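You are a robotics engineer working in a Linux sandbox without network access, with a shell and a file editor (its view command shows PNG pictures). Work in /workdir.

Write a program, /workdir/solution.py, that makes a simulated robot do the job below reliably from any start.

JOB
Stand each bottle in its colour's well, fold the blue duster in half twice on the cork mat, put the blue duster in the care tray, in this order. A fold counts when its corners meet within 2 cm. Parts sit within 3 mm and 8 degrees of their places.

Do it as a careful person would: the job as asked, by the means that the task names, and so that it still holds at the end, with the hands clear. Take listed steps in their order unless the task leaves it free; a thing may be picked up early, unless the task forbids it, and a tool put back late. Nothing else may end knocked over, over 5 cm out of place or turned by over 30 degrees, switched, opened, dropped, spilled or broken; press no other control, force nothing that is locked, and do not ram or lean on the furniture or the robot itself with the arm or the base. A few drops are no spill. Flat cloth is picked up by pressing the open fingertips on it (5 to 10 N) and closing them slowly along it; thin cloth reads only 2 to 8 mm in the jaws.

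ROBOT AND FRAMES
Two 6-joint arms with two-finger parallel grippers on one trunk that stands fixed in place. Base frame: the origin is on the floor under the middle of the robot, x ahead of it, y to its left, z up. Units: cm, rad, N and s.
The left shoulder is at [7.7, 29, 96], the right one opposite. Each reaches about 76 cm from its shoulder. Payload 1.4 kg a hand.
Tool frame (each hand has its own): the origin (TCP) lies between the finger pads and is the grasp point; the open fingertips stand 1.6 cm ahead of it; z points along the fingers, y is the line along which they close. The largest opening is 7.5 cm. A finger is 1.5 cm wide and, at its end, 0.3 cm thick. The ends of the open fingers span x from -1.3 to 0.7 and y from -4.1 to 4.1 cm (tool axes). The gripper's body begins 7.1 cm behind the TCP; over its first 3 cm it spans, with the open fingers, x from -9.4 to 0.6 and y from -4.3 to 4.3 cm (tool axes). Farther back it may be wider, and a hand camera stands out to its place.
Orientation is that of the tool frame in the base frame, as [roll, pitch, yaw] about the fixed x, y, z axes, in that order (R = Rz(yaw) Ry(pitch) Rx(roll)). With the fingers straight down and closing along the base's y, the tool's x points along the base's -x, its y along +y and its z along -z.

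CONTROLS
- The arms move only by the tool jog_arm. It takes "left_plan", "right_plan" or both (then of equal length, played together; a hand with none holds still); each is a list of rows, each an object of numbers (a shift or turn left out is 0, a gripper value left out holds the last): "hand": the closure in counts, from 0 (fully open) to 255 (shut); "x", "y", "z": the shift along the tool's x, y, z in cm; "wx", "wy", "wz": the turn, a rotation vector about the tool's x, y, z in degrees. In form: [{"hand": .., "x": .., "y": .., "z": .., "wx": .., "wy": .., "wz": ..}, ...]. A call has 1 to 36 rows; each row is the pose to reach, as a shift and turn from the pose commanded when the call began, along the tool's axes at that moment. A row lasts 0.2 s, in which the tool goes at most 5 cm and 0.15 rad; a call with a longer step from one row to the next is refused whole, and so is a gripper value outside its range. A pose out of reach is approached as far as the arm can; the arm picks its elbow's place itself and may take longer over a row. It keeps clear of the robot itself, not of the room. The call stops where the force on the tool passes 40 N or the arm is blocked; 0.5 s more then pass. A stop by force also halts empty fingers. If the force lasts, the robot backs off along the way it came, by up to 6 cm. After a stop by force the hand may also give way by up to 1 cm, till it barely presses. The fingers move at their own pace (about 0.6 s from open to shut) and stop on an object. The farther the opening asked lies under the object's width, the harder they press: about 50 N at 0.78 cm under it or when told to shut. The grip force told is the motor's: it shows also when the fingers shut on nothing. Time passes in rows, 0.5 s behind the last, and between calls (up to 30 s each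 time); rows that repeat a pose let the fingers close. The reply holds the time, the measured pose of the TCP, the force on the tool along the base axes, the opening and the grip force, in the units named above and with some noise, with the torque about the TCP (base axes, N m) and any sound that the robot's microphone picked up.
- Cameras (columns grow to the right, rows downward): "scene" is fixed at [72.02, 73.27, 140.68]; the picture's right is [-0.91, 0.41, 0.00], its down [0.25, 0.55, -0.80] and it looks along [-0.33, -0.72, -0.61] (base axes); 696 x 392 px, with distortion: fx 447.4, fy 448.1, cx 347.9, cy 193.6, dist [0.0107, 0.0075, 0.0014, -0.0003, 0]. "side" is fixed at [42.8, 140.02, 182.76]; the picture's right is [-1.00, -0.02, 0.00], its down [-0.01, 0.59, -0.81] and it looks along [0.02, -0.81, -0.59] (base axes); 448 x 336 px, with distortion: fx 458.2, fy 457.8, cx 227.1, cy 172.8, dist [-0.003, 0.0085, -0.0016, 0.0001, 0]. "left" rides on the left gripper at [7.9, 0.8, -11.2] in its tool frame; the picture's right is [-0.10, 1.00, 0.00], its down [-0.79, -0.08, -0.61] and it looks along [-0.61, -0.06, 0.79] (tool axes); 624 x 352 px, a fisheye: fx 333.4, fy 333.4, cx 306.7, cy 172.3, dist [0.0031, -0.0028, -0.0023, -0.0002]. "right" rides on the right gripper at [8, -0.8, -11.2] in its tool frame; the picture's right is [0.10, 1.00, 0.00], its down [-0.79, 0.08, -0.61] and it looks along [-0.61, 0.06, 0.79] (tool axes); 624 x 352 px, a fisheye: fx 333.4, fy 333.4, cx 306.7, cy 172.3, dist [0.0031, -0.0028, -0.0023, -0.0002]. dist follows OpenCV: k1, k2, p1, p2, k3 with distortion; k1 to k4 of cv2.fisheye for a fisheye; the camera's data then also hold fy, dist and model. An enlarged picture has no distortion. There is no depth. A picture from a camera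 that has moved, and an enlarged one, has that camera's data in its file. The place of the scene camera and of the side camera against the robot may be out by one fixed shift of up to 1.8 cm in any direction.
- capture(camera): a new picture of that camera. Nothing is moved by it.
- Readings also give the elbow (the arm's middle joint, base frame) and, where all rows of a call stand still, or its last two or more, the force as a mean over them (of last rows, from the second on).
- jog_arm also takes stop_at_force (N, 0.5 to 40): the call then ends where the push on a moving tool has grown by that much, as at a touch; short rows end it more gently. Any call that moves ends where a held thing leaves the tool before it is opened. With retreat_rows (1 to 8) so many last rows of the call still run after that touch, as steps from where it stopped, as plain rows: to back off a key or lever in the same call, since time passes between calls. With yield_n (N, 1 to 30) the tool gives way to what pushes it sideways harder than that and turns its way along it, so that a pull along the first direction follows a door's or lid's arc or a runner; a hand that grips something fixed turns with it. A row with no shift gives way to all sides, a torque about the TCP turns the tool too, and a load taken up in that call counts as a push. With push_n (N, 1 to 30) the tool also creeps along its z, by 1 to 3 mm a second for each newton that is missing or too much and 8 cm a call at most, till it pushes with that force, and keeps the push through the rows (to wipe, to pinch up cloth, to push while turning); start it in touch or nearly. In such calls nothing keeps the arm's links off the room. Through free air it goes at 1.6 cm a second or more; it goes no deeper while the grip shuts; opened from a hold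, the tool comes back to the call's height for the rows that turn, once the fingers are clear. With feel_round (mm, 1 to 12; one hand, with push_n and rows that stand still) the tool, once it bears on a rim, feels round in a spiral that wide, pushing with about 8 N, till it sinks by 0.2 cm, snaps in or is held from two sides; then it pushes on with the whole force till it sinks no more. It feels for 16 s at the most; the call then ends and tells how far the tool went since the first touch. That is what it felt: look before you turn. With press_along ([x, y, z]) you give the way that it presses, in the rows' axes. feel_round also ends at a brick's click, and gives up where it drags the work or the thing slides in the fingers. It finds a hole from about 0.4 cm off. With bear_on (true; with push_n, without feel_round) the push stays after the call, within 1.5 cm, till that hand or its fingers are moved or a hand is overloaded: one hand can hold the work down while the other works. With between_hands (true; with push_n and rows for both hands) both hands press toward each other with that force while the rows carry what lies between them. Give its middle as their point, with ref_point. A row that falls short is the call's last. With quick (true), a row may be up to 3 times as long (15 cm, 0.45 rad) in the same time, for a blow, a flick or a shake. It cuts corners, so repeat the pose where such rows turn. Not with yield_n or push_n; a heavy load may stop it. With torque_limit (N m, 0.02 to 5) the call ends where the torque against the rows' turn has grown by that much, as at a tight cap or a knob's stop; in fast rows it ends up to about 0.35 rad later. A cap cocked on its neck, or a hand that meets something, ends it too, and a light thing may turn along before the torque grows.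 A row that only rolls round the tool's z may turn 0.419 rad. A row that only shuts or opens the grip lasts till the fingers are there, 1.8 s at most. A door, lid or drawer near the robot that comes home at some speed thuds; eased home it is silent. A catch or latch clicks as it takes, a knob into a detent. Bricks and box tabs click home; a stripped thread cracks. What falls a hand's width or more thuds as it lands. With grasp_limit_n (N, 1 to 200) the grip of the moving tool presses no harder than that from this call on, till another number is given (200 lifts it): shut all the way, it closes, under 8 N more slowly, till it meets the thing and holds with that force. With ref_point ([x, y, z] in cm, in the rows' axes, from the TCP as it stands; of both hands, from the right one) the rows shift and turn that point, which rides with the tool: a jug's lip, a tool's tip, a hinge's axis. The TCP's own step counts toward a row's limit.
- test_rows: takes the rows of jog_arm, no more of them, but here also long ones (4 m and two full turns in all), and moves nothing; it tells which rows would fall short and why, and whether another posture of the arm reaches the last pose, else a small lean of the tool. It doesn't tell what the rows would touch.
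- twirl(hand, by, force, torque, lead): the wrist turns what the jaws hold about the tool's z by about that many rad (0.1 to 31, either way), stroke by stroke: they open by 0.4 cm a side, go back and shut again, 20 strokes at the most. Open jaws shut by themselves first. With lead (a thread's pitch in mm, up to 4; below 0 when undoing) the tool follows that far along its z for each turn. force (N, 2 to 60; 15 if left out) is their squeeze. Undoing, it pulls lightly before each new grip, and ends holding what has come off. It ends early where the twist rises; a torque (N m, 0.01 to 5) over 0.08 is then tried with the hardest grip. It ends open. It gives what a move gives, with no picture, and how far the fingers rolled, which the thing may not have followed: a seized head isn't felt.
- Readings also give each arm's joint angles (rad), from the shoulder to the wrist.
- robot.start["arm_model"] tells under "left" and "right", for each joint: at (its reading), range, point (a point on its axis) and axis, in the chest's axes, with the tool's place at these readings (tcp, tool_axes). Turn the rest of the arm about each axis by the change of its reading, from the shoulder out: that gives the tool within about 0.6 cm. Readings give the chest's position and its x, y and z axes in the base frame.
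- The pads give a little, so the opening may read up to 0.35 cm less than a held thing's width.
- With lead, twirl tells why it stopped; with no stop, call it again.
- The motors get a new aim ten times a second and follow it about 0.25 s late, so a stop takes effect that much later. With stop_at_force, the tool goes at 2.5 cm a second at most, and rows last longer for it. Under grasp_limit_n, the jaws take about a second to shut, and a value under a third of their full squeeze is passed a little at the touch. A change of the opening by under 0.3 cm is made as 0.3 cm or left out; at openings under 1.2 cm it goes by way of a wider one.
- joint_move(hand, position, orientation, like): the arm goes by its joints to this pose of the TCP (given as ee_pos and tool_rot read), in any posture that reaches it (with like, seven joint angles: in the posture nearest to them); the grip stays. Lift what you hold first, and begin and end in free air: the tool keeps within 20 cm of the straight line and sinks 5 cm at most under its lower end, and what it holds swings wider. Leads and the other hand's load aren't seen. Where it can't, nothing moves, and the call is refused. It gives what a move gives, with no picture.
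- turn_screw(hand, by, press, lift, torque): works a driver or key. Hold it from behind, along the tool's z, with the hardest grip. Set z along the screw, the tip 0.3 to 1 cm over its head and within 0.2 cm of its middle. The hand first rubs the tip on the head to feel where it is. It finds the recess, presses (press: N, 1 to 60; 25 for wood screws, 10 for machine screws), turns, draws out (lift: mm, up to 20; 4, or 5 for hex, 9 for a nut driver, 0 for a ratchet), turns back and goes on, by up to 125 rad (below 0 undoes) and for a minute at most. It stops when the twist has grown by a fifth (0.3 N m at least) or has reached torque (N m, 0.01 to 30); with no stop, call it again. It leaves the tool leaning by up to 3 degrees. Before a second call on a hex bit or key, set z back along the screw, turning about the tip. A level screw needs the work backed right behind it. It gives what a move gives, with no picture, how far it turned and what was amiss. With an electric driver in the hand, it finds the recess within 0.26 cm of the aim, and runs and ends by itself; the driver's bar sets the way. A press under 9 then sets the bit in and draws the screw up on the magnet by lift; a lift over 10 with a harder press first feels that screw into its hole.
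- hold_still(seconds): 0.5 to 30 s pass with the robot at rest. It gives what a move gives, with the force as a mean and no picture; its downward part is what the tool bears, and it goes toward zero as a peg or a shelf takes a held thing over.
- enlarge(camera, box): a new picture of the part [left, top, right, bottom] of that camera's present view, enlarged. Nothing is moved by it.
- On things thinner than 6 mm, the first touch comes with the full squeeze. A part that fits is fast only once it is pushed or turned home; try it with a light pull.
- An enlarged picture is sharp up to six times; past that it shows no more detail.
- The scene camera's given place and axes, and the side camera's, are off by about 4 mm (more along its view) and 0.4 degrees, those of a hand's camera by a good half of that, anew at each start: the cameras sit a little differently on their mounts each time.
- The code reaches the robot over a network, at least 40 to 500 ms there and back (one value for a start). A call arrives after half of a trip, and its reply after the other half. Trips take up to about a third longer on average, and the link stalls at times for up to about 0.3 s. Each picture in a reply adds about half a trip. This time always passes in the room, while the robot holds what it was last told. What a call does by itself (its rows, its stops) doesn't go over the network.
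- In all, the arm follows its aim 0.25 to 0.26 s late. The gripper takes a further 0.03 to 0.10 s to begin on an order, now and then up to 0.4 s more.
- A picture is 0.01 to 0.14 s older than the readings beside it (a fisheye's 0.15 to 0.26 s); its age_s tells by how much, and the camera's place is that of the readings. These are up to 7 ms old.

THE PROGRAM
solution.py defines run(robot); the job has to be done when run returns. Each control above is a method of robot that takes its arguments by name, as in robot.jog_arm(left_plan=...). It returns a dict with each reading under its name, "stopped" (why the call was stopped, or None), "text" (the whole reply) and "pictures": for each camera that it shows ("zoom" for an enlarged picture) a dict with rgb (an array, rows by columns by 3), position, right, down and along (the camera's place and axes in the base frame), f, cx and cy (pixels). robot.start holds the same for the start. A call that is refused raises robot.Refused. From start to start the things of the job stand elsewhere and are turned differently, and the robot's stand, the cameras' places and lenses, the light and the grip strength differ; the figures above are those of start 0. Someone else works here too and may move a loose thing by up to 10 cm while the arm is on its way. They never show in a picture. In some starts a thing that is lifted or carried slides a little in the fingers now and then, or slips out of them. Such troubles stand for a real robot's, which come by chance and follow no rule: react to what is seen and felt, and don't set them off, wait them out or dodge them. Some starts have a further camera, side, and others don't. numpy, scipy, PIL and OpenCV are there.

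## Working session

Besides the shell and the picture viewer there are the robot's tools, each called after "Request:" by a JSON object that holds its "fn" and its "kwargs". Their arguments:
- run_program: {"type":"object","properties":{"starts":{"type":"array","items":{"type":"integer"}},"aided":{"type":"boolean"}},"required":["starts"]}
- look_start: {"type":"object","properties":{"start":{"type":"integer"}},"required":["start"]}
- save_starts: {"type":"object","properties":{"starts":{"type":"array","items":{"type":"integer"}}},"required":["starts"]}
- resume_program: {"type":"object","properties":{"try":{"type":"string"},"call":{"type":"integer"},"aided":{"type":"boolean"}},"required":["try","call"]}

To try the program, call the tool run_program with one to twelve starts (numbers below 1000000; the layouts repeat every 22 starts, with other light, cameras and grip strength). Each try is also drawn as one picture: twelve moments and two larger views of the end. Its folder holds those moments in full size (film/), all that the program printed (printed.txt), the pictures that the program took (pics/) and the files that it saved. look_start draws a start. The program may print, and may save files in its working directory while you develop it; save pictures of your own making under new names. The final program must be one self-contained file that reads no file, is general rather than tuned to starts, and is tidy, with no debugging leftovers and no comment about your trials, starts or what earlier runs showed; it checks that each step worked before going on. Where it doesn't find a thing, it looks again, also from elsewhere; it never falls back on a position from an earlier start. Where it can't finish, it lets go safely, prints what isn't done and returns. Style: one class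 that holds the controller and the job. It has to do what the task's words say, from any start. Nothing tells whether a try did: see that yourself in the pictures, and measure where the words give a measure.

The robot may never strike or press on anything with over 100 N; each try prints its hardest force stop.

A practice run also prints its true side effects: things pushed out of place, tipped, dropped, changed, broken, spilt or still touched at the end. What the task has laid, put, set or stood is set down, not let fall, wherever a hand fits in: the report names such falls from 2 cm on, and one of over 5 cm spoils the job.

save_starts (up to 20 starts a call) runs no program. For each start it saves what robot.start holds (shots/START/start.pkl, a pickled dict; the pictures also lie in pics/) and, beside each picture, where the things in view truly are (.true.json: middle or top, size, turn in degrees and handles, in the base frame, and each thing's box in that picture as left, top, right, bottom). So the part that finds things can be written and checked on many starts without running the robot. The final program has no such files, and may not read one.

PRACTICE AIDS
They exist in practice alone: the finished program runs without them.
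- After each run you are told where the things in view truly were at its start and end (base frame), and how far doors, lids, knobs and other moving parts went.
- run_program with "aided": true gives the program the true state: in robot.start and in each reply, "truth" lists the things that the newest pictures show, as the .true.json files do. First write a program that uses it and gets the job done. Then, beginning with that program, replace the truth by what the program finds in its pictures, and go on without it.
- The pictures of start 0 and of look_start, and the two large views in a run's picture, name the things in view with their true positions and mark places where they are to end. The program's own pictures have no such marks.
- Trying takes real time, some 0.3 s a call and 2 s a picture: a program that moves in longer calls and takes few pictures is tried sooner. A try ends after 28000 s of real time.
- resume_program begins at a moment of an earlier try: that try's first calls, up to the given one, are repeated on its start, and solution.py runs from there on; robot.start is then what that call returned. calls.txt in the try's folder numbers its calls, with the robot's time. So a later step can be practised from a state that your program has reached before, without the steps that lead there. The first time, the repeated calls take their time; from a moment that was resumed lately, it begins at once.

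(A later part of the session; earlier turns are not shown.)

```bash
cd /workdir; cat src/00_head.py src/30_ctl.py
```

```text
"""Stand three bottles in their wells, fold the duster twice on the cork mat, put it in the tray.

Lengths are in cm and angles in rad unless a name says otherwise. All places are in a world
frame that is tied to the cork mat: its edges locate the fixed cameras and calibrate both arms.
"""
import itertools
import time
from types import SimpleNamespace

import cv2
import numpy as np
from scipy import ndimage
from scipy.optimize import least_squares
from scipy.spatial.transform import Rotation

HANDS = ("left", "right")
SIDES = {"left": 1, "right": -1}
UP = np.array([0.0, 0.0, 1.0])
AHEAD = np.array([1.0, 0.0])
DOWN = np.diag([-1.0, 1.0, -1.0])
SQUARE = np.array([[-0.5, -0.5], [0.5, -0.5], [0.5, 0.5], [-0.5, 0.5]])

# The gripper.
FULL_OPENING = 7.5
FINGERTIP = np.array([0.2, 0.0, 1.6])
STEADYING_TIME = 0.35  # s: a hand camera's picture is older than the readings
# Balls (x, y, z, radius in tool axes) that hold the hand behind its fingers, camera included.
HAND_BALLS = np.array([
    [-2, -2.2, -8.6, 2.7], [-2, 2.2, -8.6, 2.7], [-7, -2.2, -8.6, 2.7], [-7, 2.2, -8.6, 2.7],
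    [-4.4, 0, -12.5, 3.8], [-4.4, 0, -17, 4.2], [-9, 0, -17, 3.8],
    [1.5, 0, -12, 1.1], [3.5, 0, -12, 1.1], [5.5, 0, -12, 1.1], [8.2, 0, -11.7, 2.0]])
# The same for one finger, with y counted from its pad.
FINGER_BALLS = np.array([[0, 0.2, 0.9, 0.7], [-0.8, 0.4, -1, 1.1], [-1.8, 0.7, -3.2, 1.6],
                         [-2.5, 1.0, -5.6, 2.1], [-6, 1.0, -5.8, 2.0]])

# Balls at the corners by which the arms meet each other: in the axes of the tool, of the wrist's
# last and first link, and of the forearm.
TOOL_CORNERS = np.array([[-0.8, 3.6, 0.5, 0.5], [0, 5.3, -2.5, 0.5], [-1.4, 6.4, -8.8, 0.1],
                         [-5.1, 7.0, -6.2, 0.4], [-9.6, 5.8, -6.3, 0.5], [-9.2, 1.9, -9.9, 0.3],
                         [0, 1.4, -9.4, 0.4]])
ARM_CORNERS = (
    np.r_[TOOL_CORNERS, TOOL_CORNERS * [1, -1, 1, 1],
          [[-4.4, 0, -11.4, 1.7], [-4.7, 0, -15.9, 3], [1.4, 0, -12.3, 0.6], [5, 0, -12.8, 0.4],
           [9, 0, -12.2, 0.9]]],
    np.array([[-1.2, 0, -1.4, 2.9]]),
    np.array([[-7.1, 0, 0.5, 3.1], [-6.8, 0, -2.3, 3], [1.2, 0, -1.4, 2.5]]),
    np.array([[0.2, 0, 0.6, 4.8], [-0.4, 0, -3.5, 3.8], [-0.4, 0, -8.7, 2.5], [-0.9, 0, -13.8, 2.7],
              [0, 0, -19.7, 4], [0, 2.2, -24, 5], [0, -2.2, -24, 5]]))

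# How far out from a shoulder and how far up a hand camera meets the shelf and the arm's column.
SHELF_CORNER, COLUMN_CORNER = (12.0, -7.0), (8.0, 9.0)

HANDS_APART = 2.5
SPARE_MARGINS = np.array([0.1] * 6 + [0.15, 0.2, 0.2])
WRIST_GIVE = 0.001  # rad for each N cm on the wrist's pitch joint

# Sizes of the things of the job.
MAT_SIDE, MAT_THICKNESS = 42.0, 0.3
COLOURS = ("red", "yellow", "green")
BOTTLE_RADIUS, BOTTLE_HEIGHT, LABEL_SPAN = 1.78, 10.8, (2.5, 7.5)
CAP_RADIUS, CAP_SPAN, CAP_MIDDLE = 1.04, (8.95, 10.75), 9.85
RING_RADII = 2.07, 2.8
TRAY_SIZE, TRAY_HEIGHT, TRAY_FLOOR = np.array([29.6, 23.6]), 3.0, 0.6
BED_SIDE, WELLS_FROM_TRAY_MIDDLE, WELLS_FROM_TRAY_BED = 22.0, 11.6, 14.6

# How a bottle is handled: height of the grip on it, opening of the fingers, their force in N,
# the hand's distance for a last look, and the lift that clears the tray's rim.
BOTTLE_GRASP_HEIGHT, BOTTLE_OPENING, BOTTLE_GRIP, STAND_OFF, CARRY_HEIGHT = 5.8, 6.0, 40, 8.5, 4.0
FLATTEST_HOLD, LONGEST_SLIDE, SWING_HEIGHT = 0.8, 1.5, 13.0

# The duster's side, the cells of its map, and the push in N for a pinch.
DUSTER_SIDE, HALF_SIDE, SIZE_TOLERANCE, MAP_STEP = 29.7, 14.7, 1.2, 0.2
PINCH_FORCE = 7
TWO_LAYERS = 0.27

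# Ways of the fingertips that draw the hanging duster out: distances ahead and heights.
DRAW_BY_EDGE = (-6, 27), (2, 21.5), (14, 10), (21, 4.5), (25, 3)
DRAW_BY_DIAGONAL = (-5, 21), (3, 16), (12, 7), (18, 3)
DRAW_BACK = (31.5, 33), (31.5, 28.5), (24.5, 21.5), (13.5, 10.5), (6, 4.5), (1.5, 2.6)
DRAW_BY_CORNER = (-3, 35), (6, 30), (18, 19), (25, 10)

# Spread of an arm's errors: joint offsets, sag of three joints, base shift, base turn,
# shift and turn of the hand camera on its mount.
ARM_SPREAD = np.r_[[0.035] * 6, [0.01] * 3, [2.0] * 3, [0.015] * 3, [0.2] * 3, [0.005] * 3]
CAMERA_SPREAD = np.r_[[1.0] * 3, [0.007] * 3]


class Unfinished(Exception):
    """A step of the job could not be done."""


class CareKitJob:
    """The controller of both arms and the job that they do."""

    def __init__(self, robot):
        self.robot = robot
        self.state = robot.start
        chest = np.array(self.state["chest position"])
        self.arms = {h: arm_geometry(self.state["arm_model"][h], chest) for h in HANDS}
        self.errors = {h: np.zeros(len(ARM_SPREAD)) for h in HANDS}
        self.edges_seen = {h: [] for h in HANDS}
        self.fixed = [name for name in robot.start["pictures"] if name not in HANDS]
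        self.errors.update({name: np.zeros(6) for name in self.fixed})
        self.gains = {name: np.ones(3, np.float32) for name in self.errors}
        self.views = {name: self.make_view(name, picture)
                      for name, picture in robot.start["pictures"].items()}
        self.mounts = {h: (self.views[h].given[0] - self.reading(h)[0]) @ self.reading(h)[1] for h in HANDS}
        self.mat = self.mat_yaw = self.bench = self.duster_place = None
        self.bottles, self.wells, self.seated, self.tray = {}, {}, set(), None
        self.dropped, self.lying, self.grip, self.holds_corner = set(), {}, None, False
        self.nudges = dict.fromkeys(HANDS, 0.0)

    # ------------------------------------------------------------ cameras and calibration

    def make_view(self, name, picture):
        axes = np.array([picture[key] for key in ("right", "down", "along")], float).T
        view = SimpleNamespace(
            name=name, rgb=picture["rgb"] * self.gains[name],
            given=(np.array(picture["position"], float), Rotation.from_matrix(axes).as_matrix()),
            focal=np.array([picture["f"], picture.get("fy", picture["f"])]),
            centre=np.array([picture["cx"], picture["cy"]]),
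            dist=np.array(picture.get("dist", np.zeros(5)), float),
            fisheye=picture.get("model") == "fisheye",
            tool=self.reading(name) if name in HANDS else None)
        return self.locate(view)

    def camera_pose(self, view, error):
        position, axes = view.given
        if view.tool is None:
            return position + error[:3], turn(error[3:]) @ axes
        real = true_pose(self.arms[view.name], error, *view.tool)
        mount = view.tool[1].T
        return (real[0] + real[1] @ (mount @ (position - view.tool[0]) + error[15:18]),
                real[1] @ turn(error[18:]) @ mount @ axes)

    def locate(self, view):
        view.position, view.axes = self.camera_pose(view, self.errors[view.name])
        return view

    def mat_corners(self):
        return at_height(rectangle(self.mat, self.mat_yaw, MAT_SIDE), self.mat[2])

    def find_mat(self):
        """Search the fixed cameras' pictures for a cork square, then fit it and them exactly."""
        step, chest = 0.6, np.array(self.state["chest position"])
        grid = plane_grid(chest + [50, 0, 0], 66, step)
        cells = plane_grid(np.zeros(2), 0.62 * MAT_SIDE, step)
        best = -np.inf
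        for z in chest[2] - np.arange(10, 36, 1.5):
            warm = sum(np.nan_to_num(np.clip(sample(
                warmth(self.views[name].rgb), project(self.views[name], at_height(grid, z))),
                0.02, 0.2) - 0.11) for name in self.fixed).astype(np.float32)
            for yaw in np.radians(np.arange(-12, 13, 3)):
                depth = MAT_SIDE / 2 - abs(cells @ turn(UP * yaw)[:2, :2]).max(-1)
                template = np.sign(depth) * (abs(depth) < 2.5)
                score = cv2.filter2D(warm, -1, template.astype(np.float32))
                if score.max() > best:
                    best = score.max()
                    self.mat = at_height(grid.reshape(-1, 2)[score.argmax()], z)
                    self.mat_yaw = yaw
        for reach in (14, 6, 3):
            self.fit_mat(reach)
        self.bench, self.duster_place = self.mat[2] - MAT_THICKNESS, self.mat[:2]

    def balance(self, view):
        """Set a camera's colour gains so that the bench round the mat comes out mid grey."""
        corners = rectangle(self.mat, self.mat_yaw, MAT_SIDE + 4)
        band = np.linspace(corners, np.roll(corners, 1, 0), 40)
        values = np.nan_to_num(sample(view.rgb, project(view, at_height(band, self.bench))))
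        values = values[(abs(warmth(values)) < 0.13) & (values.sum(-1) > 150)]
        if len(values) > 10:
            gain = (125 / np.median(values, 0)).astype(np.float32)
            self.gains[view.name] *= gain
            view.rgb *= gain

    def look(self, name):
        """A new picture. One from a hand is taken once the arm has stopped swinging, and also
        refines that arm's calibration."""
        for _ in range(5):
            time.sleep(STEADYING_TIME * (name in HANDS))
            view = self.make_view(name, self.robot.capture(camera=name)["pictures"][name])
            if name not in HANDS:
                break
            if norm(view.tool[0] + view.tool[1] @ self.mounts[name] - view.given[0]) < 0.15:
                self.calibrate(view)
                break
            self.state = self.robot.hold_still(seconds=0.7)
        self.views[name] = view
        return view

    def look_closer(self, name, points):
        """An enlarged picture that holds these points, as far as the camera sees them."""
        size = self.views[name].rgb.shape[1::-1]
        pixels = project(self.views[name], points).reshape(-1, 2)
        low, high = np.clip([pixels.min(0), pixels.max(0)], 0, size)
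        if (high - low).min() < 12:
            return self.look(name)
        reply = self.robot.enlarge(camera=name, box=[int(edge) for edge in (*low, *high)])
        return self.make_view(name, reply["pictures"]["zoom"])

    def fit_mat(self, reach):
        middle, yaw = self.mat, self.mat_yaw
        seen = {name: mat_edge_rays(self.views[name], self.mat_corners(), reach)
                for name in self.fixed}
        seen = {name: edges for name, edges in seen.items() if edges}
        if not seen:
            raise Unfinished("the cork mat was not found")

        def misfit(x):
            parts = [x[4:] / np.tile(CAMERA_SPREAD, len(seen))]
            for error, (name, (rays, ends)) in zip(x[4:].reshape(-1, 6), seen.items()):
                moved = (ends - middle) @ turn(UP * x[3]).T + middle + x[:3]
                miss = edge_misfit(*self.camera_pose(self.views[name], error), rays, moved)
                parts.append(np.arcsinh(miss / 0.5))
            return np.concatenate(parts)

        start = np.concatenate([np.zeros(4)] + [self.errors[name] for name in seen])
        x = least_squares(misfit, start, x_scale="jac").x
        self.mat, self.mat_yaw = middle + x[:3], yaw + x[3]
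        for error, name in zip(x[4:].reshape(-1, 6), seen):
            self.errors[name] = error
            self.locate(self.views[name])

    def calibrate(self, view):
        """Refine an arm's errors by the mat's edges in one more picture of its camera."""
        hand, seen = view.name, self.edges_seen[view.name]

        def misfit(x, pictures):
            error = x * ARM_SPREAD
            return np.concatenate([x] + [
                np.arcsinh(edge_misfit(*self.camera_pose(v, error), *edges)) * 3 / len(edges[0]) ** 0.5
                for v, edges in pictures])

        seen[:] = seen[:4] + seen[4:][-6:]
        for reach in (36, 12, 4) if not seen else (16, 5) if len(seen) < 4 else (6,):
            edges = mat_edge_rays(view, self.mat_corners(), reach)
            if edges is None:
                return
            fit = least_squares(misfit, self.errors[hand] / ARM_SPREAD,
                                args=(seen + [(view, edges)],), max_nfev=12)
            self.errors[hand] = fit.x * ARM_SPREAD
            self.locate(view)
        seen.append((view, edges))

    # ------------------------------------------------------------ moving

    def reading(self, hand):
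        return (np.array(self.state[hand + "_ee_pos"], float),
                Rotation.from_euler("xyz", self.state[hand + "_tool_rot"]).as_matrix())

    def pose(self, hand):
        return true_pose(self.arms[hand], self.errors[hand], *self.reading(hand))

    def opening(self, hand):
        return self.state[hand + "_gripper_width"]

    def jog(self, plans, **options):
        self.state = self.robot.jog_arm(**{h + "_plan": rows for h, rows in plans.items()}, **options)
        return self.state["stopped"] or ("out of reach" if "out of reach" in self.state["text"] else None)

    def move(self, paths, speed=4.0, opening=None, **options):
        """Lead hands in step along straight lines through world poses, `speed` cm a row; they
        start and stop at half of that, to swing less.

        Returns why the robot stopped early, or None."""
        begin = {hand: self.reading(hand) for hand in paths}
        track = {hand: [begin[hand]] for hand in paths}
        stops = list(zip(*paths.values()))
        for goals in stops:
            legs = {}
            for hand, goal in zip(paths, goals):
                position, axes = read_pose(self.arms[hand], self.errors[hand], *goal)
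                start = track[hand][-1]
                legs[hand] = start, position - start[0], turn_vector(start[1].T @ axes)
            count = int(max(max(norm(shift) / speed, norm(spin) / 0.14)
                            for _, shift, spin in legs.values())) + 1
            parts = np.unique([*range(1, count + 1), *[0.5] * (goals is stops[0]),
                               *[count - 0.5] * (goals is stops[-1])]) / count
            for hand, (start, shift, spin) in legs.items():
                track[hand] += [(start[0] + shift * part, start[1] @ turn(spin * part)) for part in parts]
        for first in range(0, len(track[hand]) - 1, 36):
            plans = {}
            for hand, poses in track.items():
                origin, axes = poses[first]
                plans[hand] = [make_row(axes.T @ (p - origin), turn_vector(axes.T @ r), opening)
                               for p, r in poses[first + 1:first + 37]]
            if stopped := self.jog(plans, **options):
                return stopped
        return None

    def shift(self, hand, by, **options):
        position, axes = self.pose(hand)
        return self.move({hand: [(position + by, axes)]}, **options)

    def settle(self, goals, within=0.12):
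        """Work off what the soft joints leave of the way to these poses."""
        for _ in range(4):
            off = {hand: [goal] for hand, goal in goals.items()
                   if norm(self.pose(hand)[0] - goal[0]) > within}
            if not off or self.move(off):
                return

    def set_fingers(self, hands, opening, **options):
        return self.jog({hand: [make_row(opening=opening)] for hand in hands}, **options)

    def margins(self, hand, pose):
        """How far a world pose stays from the arm's limits and its camera from the robot's body."""
        arm, error = self.arms[hand], self.errors[hand]
        real = true_pose(arm, error, *pose)
        position, axes = 2 * pose[0] - real[0], pose[1] @ real[1].T @ pose[1]
        camera = position + axes @ HAND_BALLS[-1, :3] - arm.base
        shelf = max(camera[0] - SHELF_CORNER[0], camera[2] - SHELF_CORNER[1])
        column = max(norm(camera[:2]) - COLUMN_CORNER[0], camera[2] - COLUMN_CORNER[1])
        return np.append(inverse(arm, position, axes)[1], [shelf / 8, column / 8])

    def margin(self, hand, pose):
        return self.margins(hand, pose).min()

    def outward(self, hand, point):
        return bearing(point[:2] - self.arms[hand].base[:2])

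    def reachable(self, hand, position, tilt=0.3, roll=0.0, heading=None):
        """The pose at this place whose lean is nearest to `tilt` and well within reach."""
        heading = self.outward(hand, position) if heading is None else heading
        poses = [(np.asarray(position, float), tool_axes(heading, lean, roll))
                 for lean in sorted(np.arange(0, 1.7, 0.06), key=lambda lean: abs(lean - tilt))]
        return max(poses, key=lambda pose: min(self.margin(hand, pose), 0.14))

    def body(self, hand, pose, opening):
        """Centres and radii of balls that hold the fingers, the hand and the forearm."""
        finger = FINGER_BALLS + [0, opening / 2, 0, 0]
        balls = np.r_[finger, finger * [1, -1, 1, 1], HAND_BALLS]
        arm = self.arms[hand]
        points = forward(arm, inverse(arm, *pose)[0])[2]
        return (np.r_[pose[0] + balls[:, :3] @ pose[1].T, np.linspace(points[3], points[2], 5)],
                np.r_[balls[:, 3], [4.5] * 5])

    def ground(self, place):
        """The point under a place on the tray's floor, the mat or the bench."""
        if abs((place[:2] - self.mat[:2]) @ turn(UP * self.mat_yaw)[:2, :2]).max() < MAT_SIDE / 2:
            return at_height(place, self.mat[2])
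        local = abs((place[:2] - self.tray.middle) @ turn(UP * self.tray.yaw)[:2, :2])
        return at_height(place, self.bench + TRAY_FLOOR * (local < TRAY_SIZE / 2).all())

    def past_rim(self, places):
        """How far places are inside the tray's bed (above 0) or outside the tray (below 0)."""
        axes = turn(UP * self.tray.yaw)[:2, :2]
        inside = BED_SIDE / 2 - abs((places[..., :2] - self.tray.bed) @ axes).max(-1)
        outside = abs((places[..., :2] - self.tray.middle) @ axes) - TRAY_SIZE / 2
        return np.maximum(inside, 0) - norm(np.maximum(outside, 0))

    def clearance(self, centres, radii, ignore=None):
        """Least gap between balls and the bench, the tray and the bottles."""
        gaps = [centres[:, 2] - self.bench]
        if self.tray is not None:
            past = self.past_rim(centres)
            gaps += [np.hypot(past, np.maximum(gaps[0] - TRAY_HEIGHT, 0)), gaps[0] - TRAY_FLOOR * (past > 0)]
        for colour, foot in self.bottles.items():
            if colour != ignore:
                aside, above = norm(centres[:, :2] - foot[:2]), centres[:, 2] - foot[2]
                for radius, top in ((BOTTLE_RADIUS, CAP_SPAN[0]), (CAP_RADIUS, CAP_SPAN[1])):
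                    gaps.append(norm(np.maximum(np.c_[aside - radius, above - top], 0)))
        return (np.min(gaps, 0) - radii).min()

    def gaps(self, poses):
        """Gaps between the arms at these poses; a hand without one stays where it is."""
        return gaps_between(*(arm_corners(self.arms[hand], *(poses.get(hand) or self.pose(hand)))
                              for hand in HANDS))

    def stances_for(self, places, wishes, start=None, level=()):
        """Stances near to those wished that put hands' fingertips at each of these sets of points,
        within reach and clear of each other and the room, and what they lack of that.

        A hand without a point stays where it is. A `level` one has both fingertips equally high."""
        hands = list(places[0])
        still = {hand: self.pose(hand) for hand in HANDS if hand not in hands}

        def misfit(x):
            stances, soft, hard = dict(zip(hands, x.reshape(-1, 3))), [], []
            for hand, stance in stances.items():
                soft += [*(stance - wishes[hand]) * [1, 1, 1 + (hand in level)],
                         20 * (hand in level) * stance_axes(stance)[2, 1]]
            for tips in places:
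                poses = {hand: self.tip_pose(tips[hand], stances[hand]) for hand in hands}
                for hand, (position, axes) in poses.items():
                    hard += [*(25 * (SPARE_MARGINS - self.margins(hand, (position, axes)))),
                             1.2 - self.clearance(position + HAND_BALLS[:, :3] @ axes.T, HAND_BALLS[:, 3])]
                hard += list(HANDS_APART - self.gaps(poses | still))
            return np.r_[soft, np.maximum(hard, 0)]

        def descend(x):
            fit = least_squares(lambda change: misfit(x + change), 0 * x, x_scale=0.3, ftol=1e-3, max_nfev=30)
            return fit.cost, x + fit.x, fit.fun

        guesses = [[start[hand]] if start else
                   [wishes[hand] + np.r_[lean * direction(self.outward(hand, tip)), 0] for lean in (0, 0.7)]
                   for hand, tip in places[0].items()]
        _, best, misfits = min((descend(np.concatenate(guess)) for guess in itertools.product(*guesses)),
                               key=lambda fit: fit[0])
        return dict(zip(hands, best.reshape(-1, 3))), misfits[4 * len(hands):].max()

    @staticmethod
    def tip_pose(tip, stance):
        axes = stance_axes(stance)
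        return tip - axes @ FINGERTIP, axes

    def tip(self, hand):
        position, axes = self.pose(hand)
        return position + axes @ FINGERTIP

    def stance(self, hand):
        position, axes = self.pose(hand)
        stance, outward = stance_of(axes), self.outward(hand, position)
        return np.r_[stance[:2], outward + wrap(stance[2] - outward)]

    def lead(self, ways, wishes=None, speed=3.5, **options):
        """Lead fingertips in step along straight lines through points, while the hands turn
        evenly into the stances wished."""
        if not ways:
            return None
        first = {hand: self.stance(hand) for hand in ways}
        wishes = wishes or {hand: upright(stance[2]) for hand, stance in first.items()}
        points = np.array([[self.tip(hand), *way] for hand, way in ways.items()])
        turns = max(norm(wishes[hand] - first[hand]) for hand in ways)
        lengths = norm(np.diff(points, axis=1)).max(0) + 0.01
        counts = (lengths * max(1 / 7, turns / lengths.sum() / 0.5)).astype(int) + 1
        steps = np.concatenate([np.linspace(points[:, k], points[:, k + 1], count + 1)[1:]
                                for k, count in enumerate(counts)])
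        stances, paths = first, {hand: [] for hand in ways}
        for k, step in enumerate(steps):
            left = 1 - (k + 1) / len(steps)
            tips = dict(zip(ways, step))
            stances = self.stances_for([tips], {h: wishes[h] + left * (first[h] - wishes[h]) for h in ways},
                                       stances)[0]
            for hand in ways:
                paths[hand].append(self.tip_pose(tips[hand], stances[hand]))
        return self.move(paths, speed=speed, **options)

    def joint_path(self, hand, goal, paces):
        """Poses along a turn of all joints, arched upward as far as the way needs. With `paces`
        under 1 the arm swings and the wrist rolls early, over 1 late."""
        def room(pose):
            return min(self.clearance(*self.body(hand, pose, 5)), 3 + 8 * self.margins(hand, pose)[-2:].min())

        arm, start = self.arms[hand], self.pose(hand)
        first, last = inverse(arm, *start)[0], inverse(arm, *goal)[0]
        parts = np.linspace(0, 1, 13)[1:-1]
        enough, paths = min(3.0, room(start), room(goal)) - 0.3, []
        for lift in (0, 0.12, 0.25, 0.4, 0.55):
            joints = first + parts[:, None] ** np.r_[paces[0], [1] * 4, paces[1]] * (last - first)
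            joints[:, 1] -= lift * np.sin(np.pi * parts) ** 0.5
            path = [forward(arm, angles)[:2] for angles in joints]
            paths.append((min(map(room, path)), path))
            if paths[-1][0] > enough:
                break
        return max(paths, key=lambda option: option[0])[1] + [goal]

    def travel(self, goals, opening=None):
        """Move hands through free air to these poses, past each other."""
        options = []
        for paces in itertools.product((1, 3, 0.4), (1, 0.3, 3)):
            paths = {hand: self.joint_path(hand, goal, paces) for hand, goal in goals.items()}
            gaps = [self.gaps(dict(zip(paths, poses))).min() for poses in zip(*paths.values())]
            options.append((min(gaps), paces, paths))
            if min(gaps) > min(HANDS_APART, gaps[0], gaps[-1]) - 0.3:
                break
        _, paces, paths = max(options, key=lambda option: option[0])
        length = max(norm(self.pose(h)[0] - goal[0]) + 30 * norm(turn_vector(self.pose(h)[1].T @ goal[1]))
                     for h, goal in goals.items())
        every = 2 if length > 60 or paces != (1, 1) else 3 if length > 20 else 6
        return self.move({hand: path[every - 1::every] for hand, path in paths.items()},
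                         speed=4.8, opening=opening)

    def lookout(self, hand, heading, out=22.0, height=23.0):
        """A pose near the shoulder from which the hand's camera overlooks the bench."""
        place = self.arms[hand].base[:2] + out * direction(heading)
        return self.reachable(hand, at_height(place, self.bench + height), 0.0)

    def get_bearings(self):
        """Find the mat and calibrate the cameras and the arms by it."""
        self.find_mat()
        for hand in HANDS:
            self.calibrate(self.views[hand])
        for view in self.views.values():
            self.balance(view)
        toward = {hand: self.outward(hand, self.mat) for hand in HANDS}
        for left, right in (((toward["left"] - 0.2, 33, 17), (toward["right"] - 0.25, 36, 21)),
                            ((toward["left"] + 0.3, 22, 23), (toward["right"] - 0.5, 22, 23))):
            self.travel({"left": self.lookout("left", *left), "right": self.lookout("right", *right)})
            for hand in HANDS:
                self.look(hand)

    def note(self, *values):
        pass
```

```bash
cd /workdir; cat src/20_outline.py src/50_duster.py
```

```text
# ---------------------------------------------------------------- the duster's outline

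def make_map(grid, mask, unseen, views):
    """The duster seen from above: its area, outline and the corners of that outline."""
    depth = MAP_STEP * ndimage.gaussian_filter(
        ndimage.distance_transform_edt(mask) - ndimage.distance_transform_edt(~mask), 1)

    def depth_at(points):
        cells = np.moveaxis((points - grid[0, 0])[..., ::-1] / MAP_STEP, -1, 0)
        return ndimage.map_coordinates(depth, cells.reshape(2, -1), order=1,
                                       mode="nearest").reshape(cells.shape[1:])

    contour = max(cv2.findContours(mask.astype(np.uint8), cv2.RETR_EXTERNAL,
                                   cv2.CHAIN_APPROX_NONE)[0], key=len)
    outline = grid[0, 0] + MAP_STEP * contour[::-1, 0]
    ahead, behind = (np.roll(outline, steps, 0) - outline for steps in (-11, 11))
    angles = np.arctan2((across(ahead) * behind).sum(1), (ahead * behind).sum(1)) % (2 * np.pi)
    angles = ndimage.gaussian_filter1d(angles, 1.5, mode="wrap")
    sharpest = angles == ndimage.minimum_filter1d(angles, 21, mode="wrap")
    hidden = unseen & (abs(depth + 0.7) < 0.25)
    cut_off = ndimage.uniform_filter(1.0 * hidden, 15)[contour[::-1, 0, 1], contour[::-1, 0, 0]] > 0.06
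    return SimpleNamespace(
        grid=grid, mask=mask, views=views, depth_at=depth_at, outline=outline, angles=angles,
        tips=np.flatnonzero(sharpest & (angles < 2.6) & ~cut_off), middle=grid[mask].mean(0),
        area=mask.sum() * MAP_STEP ** 2, hidden=hidden.sum() * MAP_STEP ** 2 / 0.5)


def scoop(rim, inward, bite, width, facing=None, step=0.0, end=0.0, sight=5):
    """A pinch at the rim: one finger holds the cloth down, the other comes from the bare mat.

    For several layers that one is kept lower by `step`. With an `end` wider than `width` it
    strokes outward instead."""
    return SimpleNamespace(anchor=rim + bite * inward, inward=inward, width=width, end=end, facing=facing,
                           slide=1.0, step=step, push=PINCH_FORCE - (step > 0), sight=sight)


def ridge(place, along, width, end=0.0):
    """A pinch inside the outline: both fingers slide, and push up a ridge between them.

    With an `end` wider than `width` they pull it flat instead."""
    return SimpleNamespace(anchor=place, inward=across(along), width=width, end=end, facing=bearing(along),
                           slide=0.0, step=0.0, push=PINCH_FORCE, sight=17)


def spot_at_tip(duster, tip, bite):
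    """A pinch along the middle of a tip of the outline."""
    point = duster.outline[tip]
    inward = unit(duster.grid[duster.mask & (norm(duster.grid - point) < 5)].mean(0) - point)
    return scoop(point, inward, bite, bite + 1.2)


def tips_by(duster, cost):
    """The tips of the outline, in the order of a cost of their places and of their bluntness."""
    costs = cost(duster.outline[duster.tips]) + 4 * np.maximum(duster.angles[duster.tips] - 1.8, 0)
    return [tip for tip_cost, tip in sorted(zip(costs, duster.tips)) if tip_cost < costs.min() + 6]


def box_of(duster):
    """The rectangle round the duster: its sides' ways and lengths, how well it is filled, and a
    function that gives its points by their shares of the way ahead and to the left."""
    angle = wrap(np.radians(cv2.minAreaRect(duster.outline.astype(np.float32))[2]), np.pi / 2)
    ways = np.array([direction(angle), across(direction(angle))])
    low, high = np.percentile(duster.outline @ ways.T, [8, 92], axis=0)
    return SimpleNamespace(ahead=ways[0], left=ways[1], size=high - low,
                           filled=duster.area / np.prod(high - low),
                           at=lambda *shares: (low + shares * (high - low)) @ ways)


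def shortfall(duster, box, shares):
    """How far the outline stays behind a corner of its box, and the way in from that corner."""
    inward = unit(np.array([box.ahead, box.left]).T @ (0.5 - np.array(shares)))
    return ((duster.outline - box.at(*shares)) @ inward).min(), inward


def folds_shown(box):
    """How many neat folds in half a box round the duster tells of, or None."""
    for folds, size in ((0, [DUSTER_SIDE - 0.2] * 2), (1, [HALF_SIDE, DUSTER_SIDE]), (2, [HALF_SIDE] * 2)):
        if box.filled > 0.955 and (abs(box.size - size) < SIZE_TOLERANCE).all():
            return folds
    return None
    # ------------------------------------------------------------ seeing the duster

    def duster_votes(self, view, grid):
        """For cells on the mat's plane: 1 where a view shows the duster, -1 where it shows none."""
        rgb = np.nan_to_num(sample(view.rgb, project(view, at_height(grid, self.mat[2] + 0.1))))
        warm, light = warmth(rgb), rgb.sum(-1)
        inside = MAT_SIDE / 2 - abs((grid - self.mat[:2]) @ turn(UP * self.mat_yaw)[:2, :2]).max(-1)
        bare = np.where(inside > 0.3, warm > 0.06, (warm > -0.07) & (light > 220) & (light < 560))
        return (warm < -0.08).astype(np.float32) - bare

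    def look_at_duster(self, hands=("left",)):
        """Map the duster from the fixed cameras and these hands' cameras."""
        grid = plane_grid(self.duster_place, 34, MAP_STEP)
        around = at_height(rectangle(self.duster_place, 0, 50), self.mat[2])
        views = [self.look_closer(name, around) for name in self.fixed]
        views += [self.look(hand) for hand in hands]
        votes = np.array([self.duster_votes(view, grid) for view in views])
        mask = ndimage.binary_opening((votes.max(0) > 0) & (votes.min(0) >= 0), iterations=2)
        parts, count = ndimage.label(mask)
        if count == 0:
            return None
        mask = ndimage.binary_fill_holes(parts == 1 + np.bincount(parts[mask])[1:].argmax())
        return make_map(grid, mask, ~votes.any(0), views)

    def overlook(self, hand, point):
        """A pose from which a hand's camera sees the place past its own fingers."""
        base = self.arms[hand].base[:2]
        place = base + unit(point - base) * np.clip(norm(point - base) - 19, 20, 42)
        place[1] = min(place[1], -8) if hand == "right" else max(place[1], 12)
        return self.reachable(hand, at_height(place, self.mat[2] + 29), 0.2)

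    def survey_duster(self, keeper=None):
        """Stand back and map the duster; look from elsewhere too where a part is hidden.

        The `keeper` is a hand that goes on holding it."""
        free = [hand for hand in HANDS if hand != keeper]
        for attempt, hands in enumerate((free[:1], free[:1], free)):
            place = self.work_place() + [6, DUSTER_SIDE / 2] if keeper else self.duster_place
            self.travel({hand: self.overlook(hand, place) if hand in hands
                         else self.lookout(hand, 0.1) for hand in free}, FULL_OPENING)
            duster = self.look_at_duster(hands)
            if duster is not None:
                self.duster_place = duster.middle
                if keeper or duster.hidden < 3 or attempt == 2:
                    return duster
        raise Unfinished("the duster was not found")

    def shift_seen(self, hand, duster, point, sight):
        """How far a hand's camera sees the duster's outline, within `sight` of a point, off the
        map's; or None if the duster isn't there any more."""
        view, flat, reach = self.look(hand), box_of(duster).filled > 0.95, 6
        missing = (self.duster_votes(view, duster.grid)[duster.mask] < 0).mean()
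        votes = self.duster_votes(view, plane_grid(point, sight, MAP_STEP))
        depth = duster.depth_at(plane_grid(point, sight + reach * MAP_STEP, MAP_STEP))
        match = cv2.matchTemplate(np.sign(depth).astype(np.float32), votes, cv2.TM_CCORR)
        depth = depth[reach:-reach, reach:-reach]
        misfit = (abs(votes).sum() - match) / 2 / (abs(votes[abs(depth) < 0.5]).sum() + 1)
        shifts = -plane_grid(np.zeros(2), reach * MAP_STEP, MAP_STEP)
        best = (misfit + 0.04 * norm(shifts) ** 2).argmin()
        self.note("seen", hand, shifts.reshape(-1, 2)[best], misfit.flat[best], misfit[reach, reach], missing)
        if flat and missing > 0.08:
            return None
        if misfit.flat[best] < 0.45:
            return shifts.reshape(-1, 2)[best]
        return np.zeros(2) if (votes[depth > 0] < 0).mean() < 0.2 and misfit.flat[best] < 3 - 2 * flat else None

    # ------------------------------------------------------------ pinching the duster

    def on_mat(self, place, height=0.0):
        return at_height(place, self.mat[2] + height)

    def rim_seen(self, view, starts, way):
        """How far from some points on the duster a view shows its rim along a way, or NaN."""
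        steps = np.arange(0, 14, 0.1)
        votes = self.duster_votes(view, starts[:, None] + steps[:, None] * way)
        rims = [steps[last] for line in votes for last in [np.cumsum(line - 0.01).argmax()]
                if line[last] > 0 and line[last:last + 12].sum() < 0]
        return np.mean(rims) if rims else np.nan

    def pinch_stances(self, spots, holding=()):
        """The stances in which hands pinch at their spots, or None if there are none. A hand
        that is `holding` the duster keeps its fingertips in place and leans to make room."""
        places = [{hand: self.tip(hand) for hand in holding} for _ in range(2 + bool(holding))]
        wishes = {hand: self.stance(hand) for hand in holding}
        for hand, spot in spots.items():
            outward = self.outward(hand, spot.anchor)
            facing = 0.6 * outward + wrap(bearing(spot.inward) + np.pi / 2 - 0.6 * outward, np.pi)
            widest = spot.anchor - spot.inward * spot.slide * max(spot.width, spot.end) / 2
            places[0][hand] = self.on_mat(widest + (spot.end > 0) * direction(outward), 3.0 if spot.end else 1.5)
            places[1][hand] = self.on_mat(spot.anchor + 0.5 * direction(outward), -0.5)
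            for place in places[2:]:
                place[hand] = places[0][hand] + 4 * UP
            wishes[hand] = upright(facing if spot.facing is None else spot.facing)
        stances, lack = self.stances_for(places, wishes, level=spots)
        self.note("stances", {h: np.degrees(v).round() for h, v in stances.items()}, lack, *[np.degrees(wishes[h][2]) for h in spots])
        fit = all(norm(stances[hand][:2]) < 1.05 and abs(stances[hand][2] - wishes[hand][2]) < 0.85
                  for hand in spots)
        return stances if fit and lack < 0.9 else None

    def hover(self, places, height, stances):
        """Poses that hold hands' fingertips over places on the mat."""
        return {hand: self.tip_pose(self.on_mat(place, height), stances[hand])
                for hand, place in places.items()}

    def press(self, hand, spot):
        """Bear on the duster and shut the fingers; in a scoop, the outer one does the sliding
        and is kept lower by the thickness of the layers.

        The wrist is turned against the give that the push causes in it."""
        (position, axes), tip, arm = self.pose(hand), self.tip(hand), self.arms[hand]
        wrist = forward(arm, inverse(arm, position, axes)[0])[2][3]
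        hinge = at_height(across(direction(self.outward(hand, wrist))), 0)
        spin = -WRIST_GIVE * spot.push * (np.cross(tip - wrist, UP) @ hinge) * hinge
        swing, down = np.cross(spin, position - wrist), (self.mat[2] - 0.8 - tip[2]) * UP
        closing = at_height(unit(axes[:2, 1]) * np.sign(axes[:2, 1] @ spot.inward), 0)

        def row(sunk, braced, opening):
            tilt = turn(np.cross(closing, UP) * np.arcsin(spot.step / max(opening, 2.2)) * min(2 * sunk, 1))
            still = tip + closing * spot.slide * spot.width / 2 + max(spot.step, 0) * UP
            moved = still - tilt @ (tip - position + closing * spot.slide * opening / 2) - position
            return make_row((moved + down * sunk + swing * braced) @ axes,
                            turn_vector(turn(spin * braced) @ tilt) @ axes, opening)

        rows = [row(sunk, braced, spot.width)
                for sunk, braced in ((0.25, 0), (0.5, 0), (0.75, 0.1), (1, 0.5), *[(1, 1)] * 4)]
        rows += [row(1, 1, opening)
                 for opening in np.linspace(spot.width, spot.end, int(abs(spot.width - spot.end) / 0.55) + 1)[1:]]
        self.jog({hand: rows}, push_n=spot.push, press_along=(-UP @ axes).tolist(), grasp_limit_n=200)
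        if not spot.end:
            self.set_fingers([hand], 0)
        return swing, spin

    def ease_up(self, braces, height):
        """Take back the push and the wrists' turn of a pinch, and lift by about this height."""
        plans = {}
        for hand, (swing, spin) in braces.items():
            axes = self.pose(hand)[1]
            plans[hand] = [make_row(part * ((height + 2) * UP - swing) @ axes, -part * spin @ axes)
                           for part in (0.33, 0.67, 1)]
        self.jog(plans)

    def pinch(self, spots, stances, duster, lift=2.5):
        """Pinch the duster at a spot for each hand and lift it a little. Tells whether all hold it."""
        for hand in stances.keys() - spots.keys():
            if norm(stances[hand] - self.stance(hand)) > 0.05:
                self.move({hand: [self.tip_pose(self.tip(hand), stances[hand])]})
        places = {}
        for hand, spot in spots.items():
            closing = unit(stance_axes(stances[hand])[:2, 1])
            places[hand] = spot.anchor - closing * np.sign(closing @ spot.inward) * spot.slide * spot.width / 2
        above = self.stances_for([{hand: self.on_mat(places[hand], 7) for hand in spots}], stances, stances)[0]
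        self.travel(self.hover(places, 7, above), max(spot.width for spot in spots.values()))
        for hand, spot in spots.items():
            shift = self.shift_seen(hand, duster, places[hand], spot.sight)
            if shift is None or norm(self.tip(hand)[:2] - places[hand]) > 4:
                return False
            places[hand] += shift
        for height in (2.0, 0.9):
            self.move({hand: [pose] for hand, pose in self.hover(places, height, stances).items()}, speed=2.5)
        if any(norm(self.tip(hand) - self.on_mat(places[hand])) > 3.5 for hand in spots):
            return False
        braces = {}
        for hand, spot in spots.items():
            self.note("tip off", hand, self.tip(hand) - self.on_mat(places[hand]), self.stance(hand))
            braces[hand] = self.press(hand, spot)
            self.note("pressed", hand, self.tip(hand) - self.on_mat(spot.anchor))
        self.ease_up(braces, lift)
        self.note("lifted", *[self.opening(hand) for hand in spots], *[self.tip(h) - self.on_mat(p.anchor) for h, p in spots.items()])
        return self.holds_duster(*spots)

    def try_pinch(self, spots, duster, lift=2.5, holding=()):
        stances = self.pinch_stances(spots, holding)
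        self.planned(duster, spots)
        return stances is not None and self.pinch(spots, stances, duster, lift)

    def holds_duster(self, *hands):
        return all(0.06 < self.opening(hand) < 2.5 for hand in hands)

    def sweep(self, lanes, way, path, wishes, speed=2.5):
        """Lead fingertips side by side along a way, through distances from their lanes' starts
        and heights over the mat."""
        return self.lead({hand: [self.on_mat(start + distance * way, height) for distance, height in path]
                          for hand, start in lanes.items()}, wishes, speed)

    def release(self, wipes, opening=2.5):
        """Open hands, stroke the tips that they held flat by these shifts, and lift them clear."""
        stances = {hand: self.stance(hand) for hand in wipes}
        self.set_fingers(wipes, opening)
        self.lead({hand: [self.tip(hand) + at_height(wipe, 0), self.tip(hand) + at_height(1.2 * wipe, 6)]
                   for hand, wipe in wipes.items()}, stances, speed=2.5)

    def let_go(self, hands):
        """Set down what these hands may hold of the duster, open them and lift them clear."""
        holders = [hand for hand in hands if self.holds_duster(hand)]
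        self.sweep({hand: self.tip(hand)[:2] for hand in holders}, AHEAD, [(0, 1.5)], None)
        if low := [hand for hand in hands if self.tip(hand)[2] < self.mat[2] + 5]:
            self.release({hand: 2 * AHEAD * (hand in holders) for hand in low}, 4.5)
```

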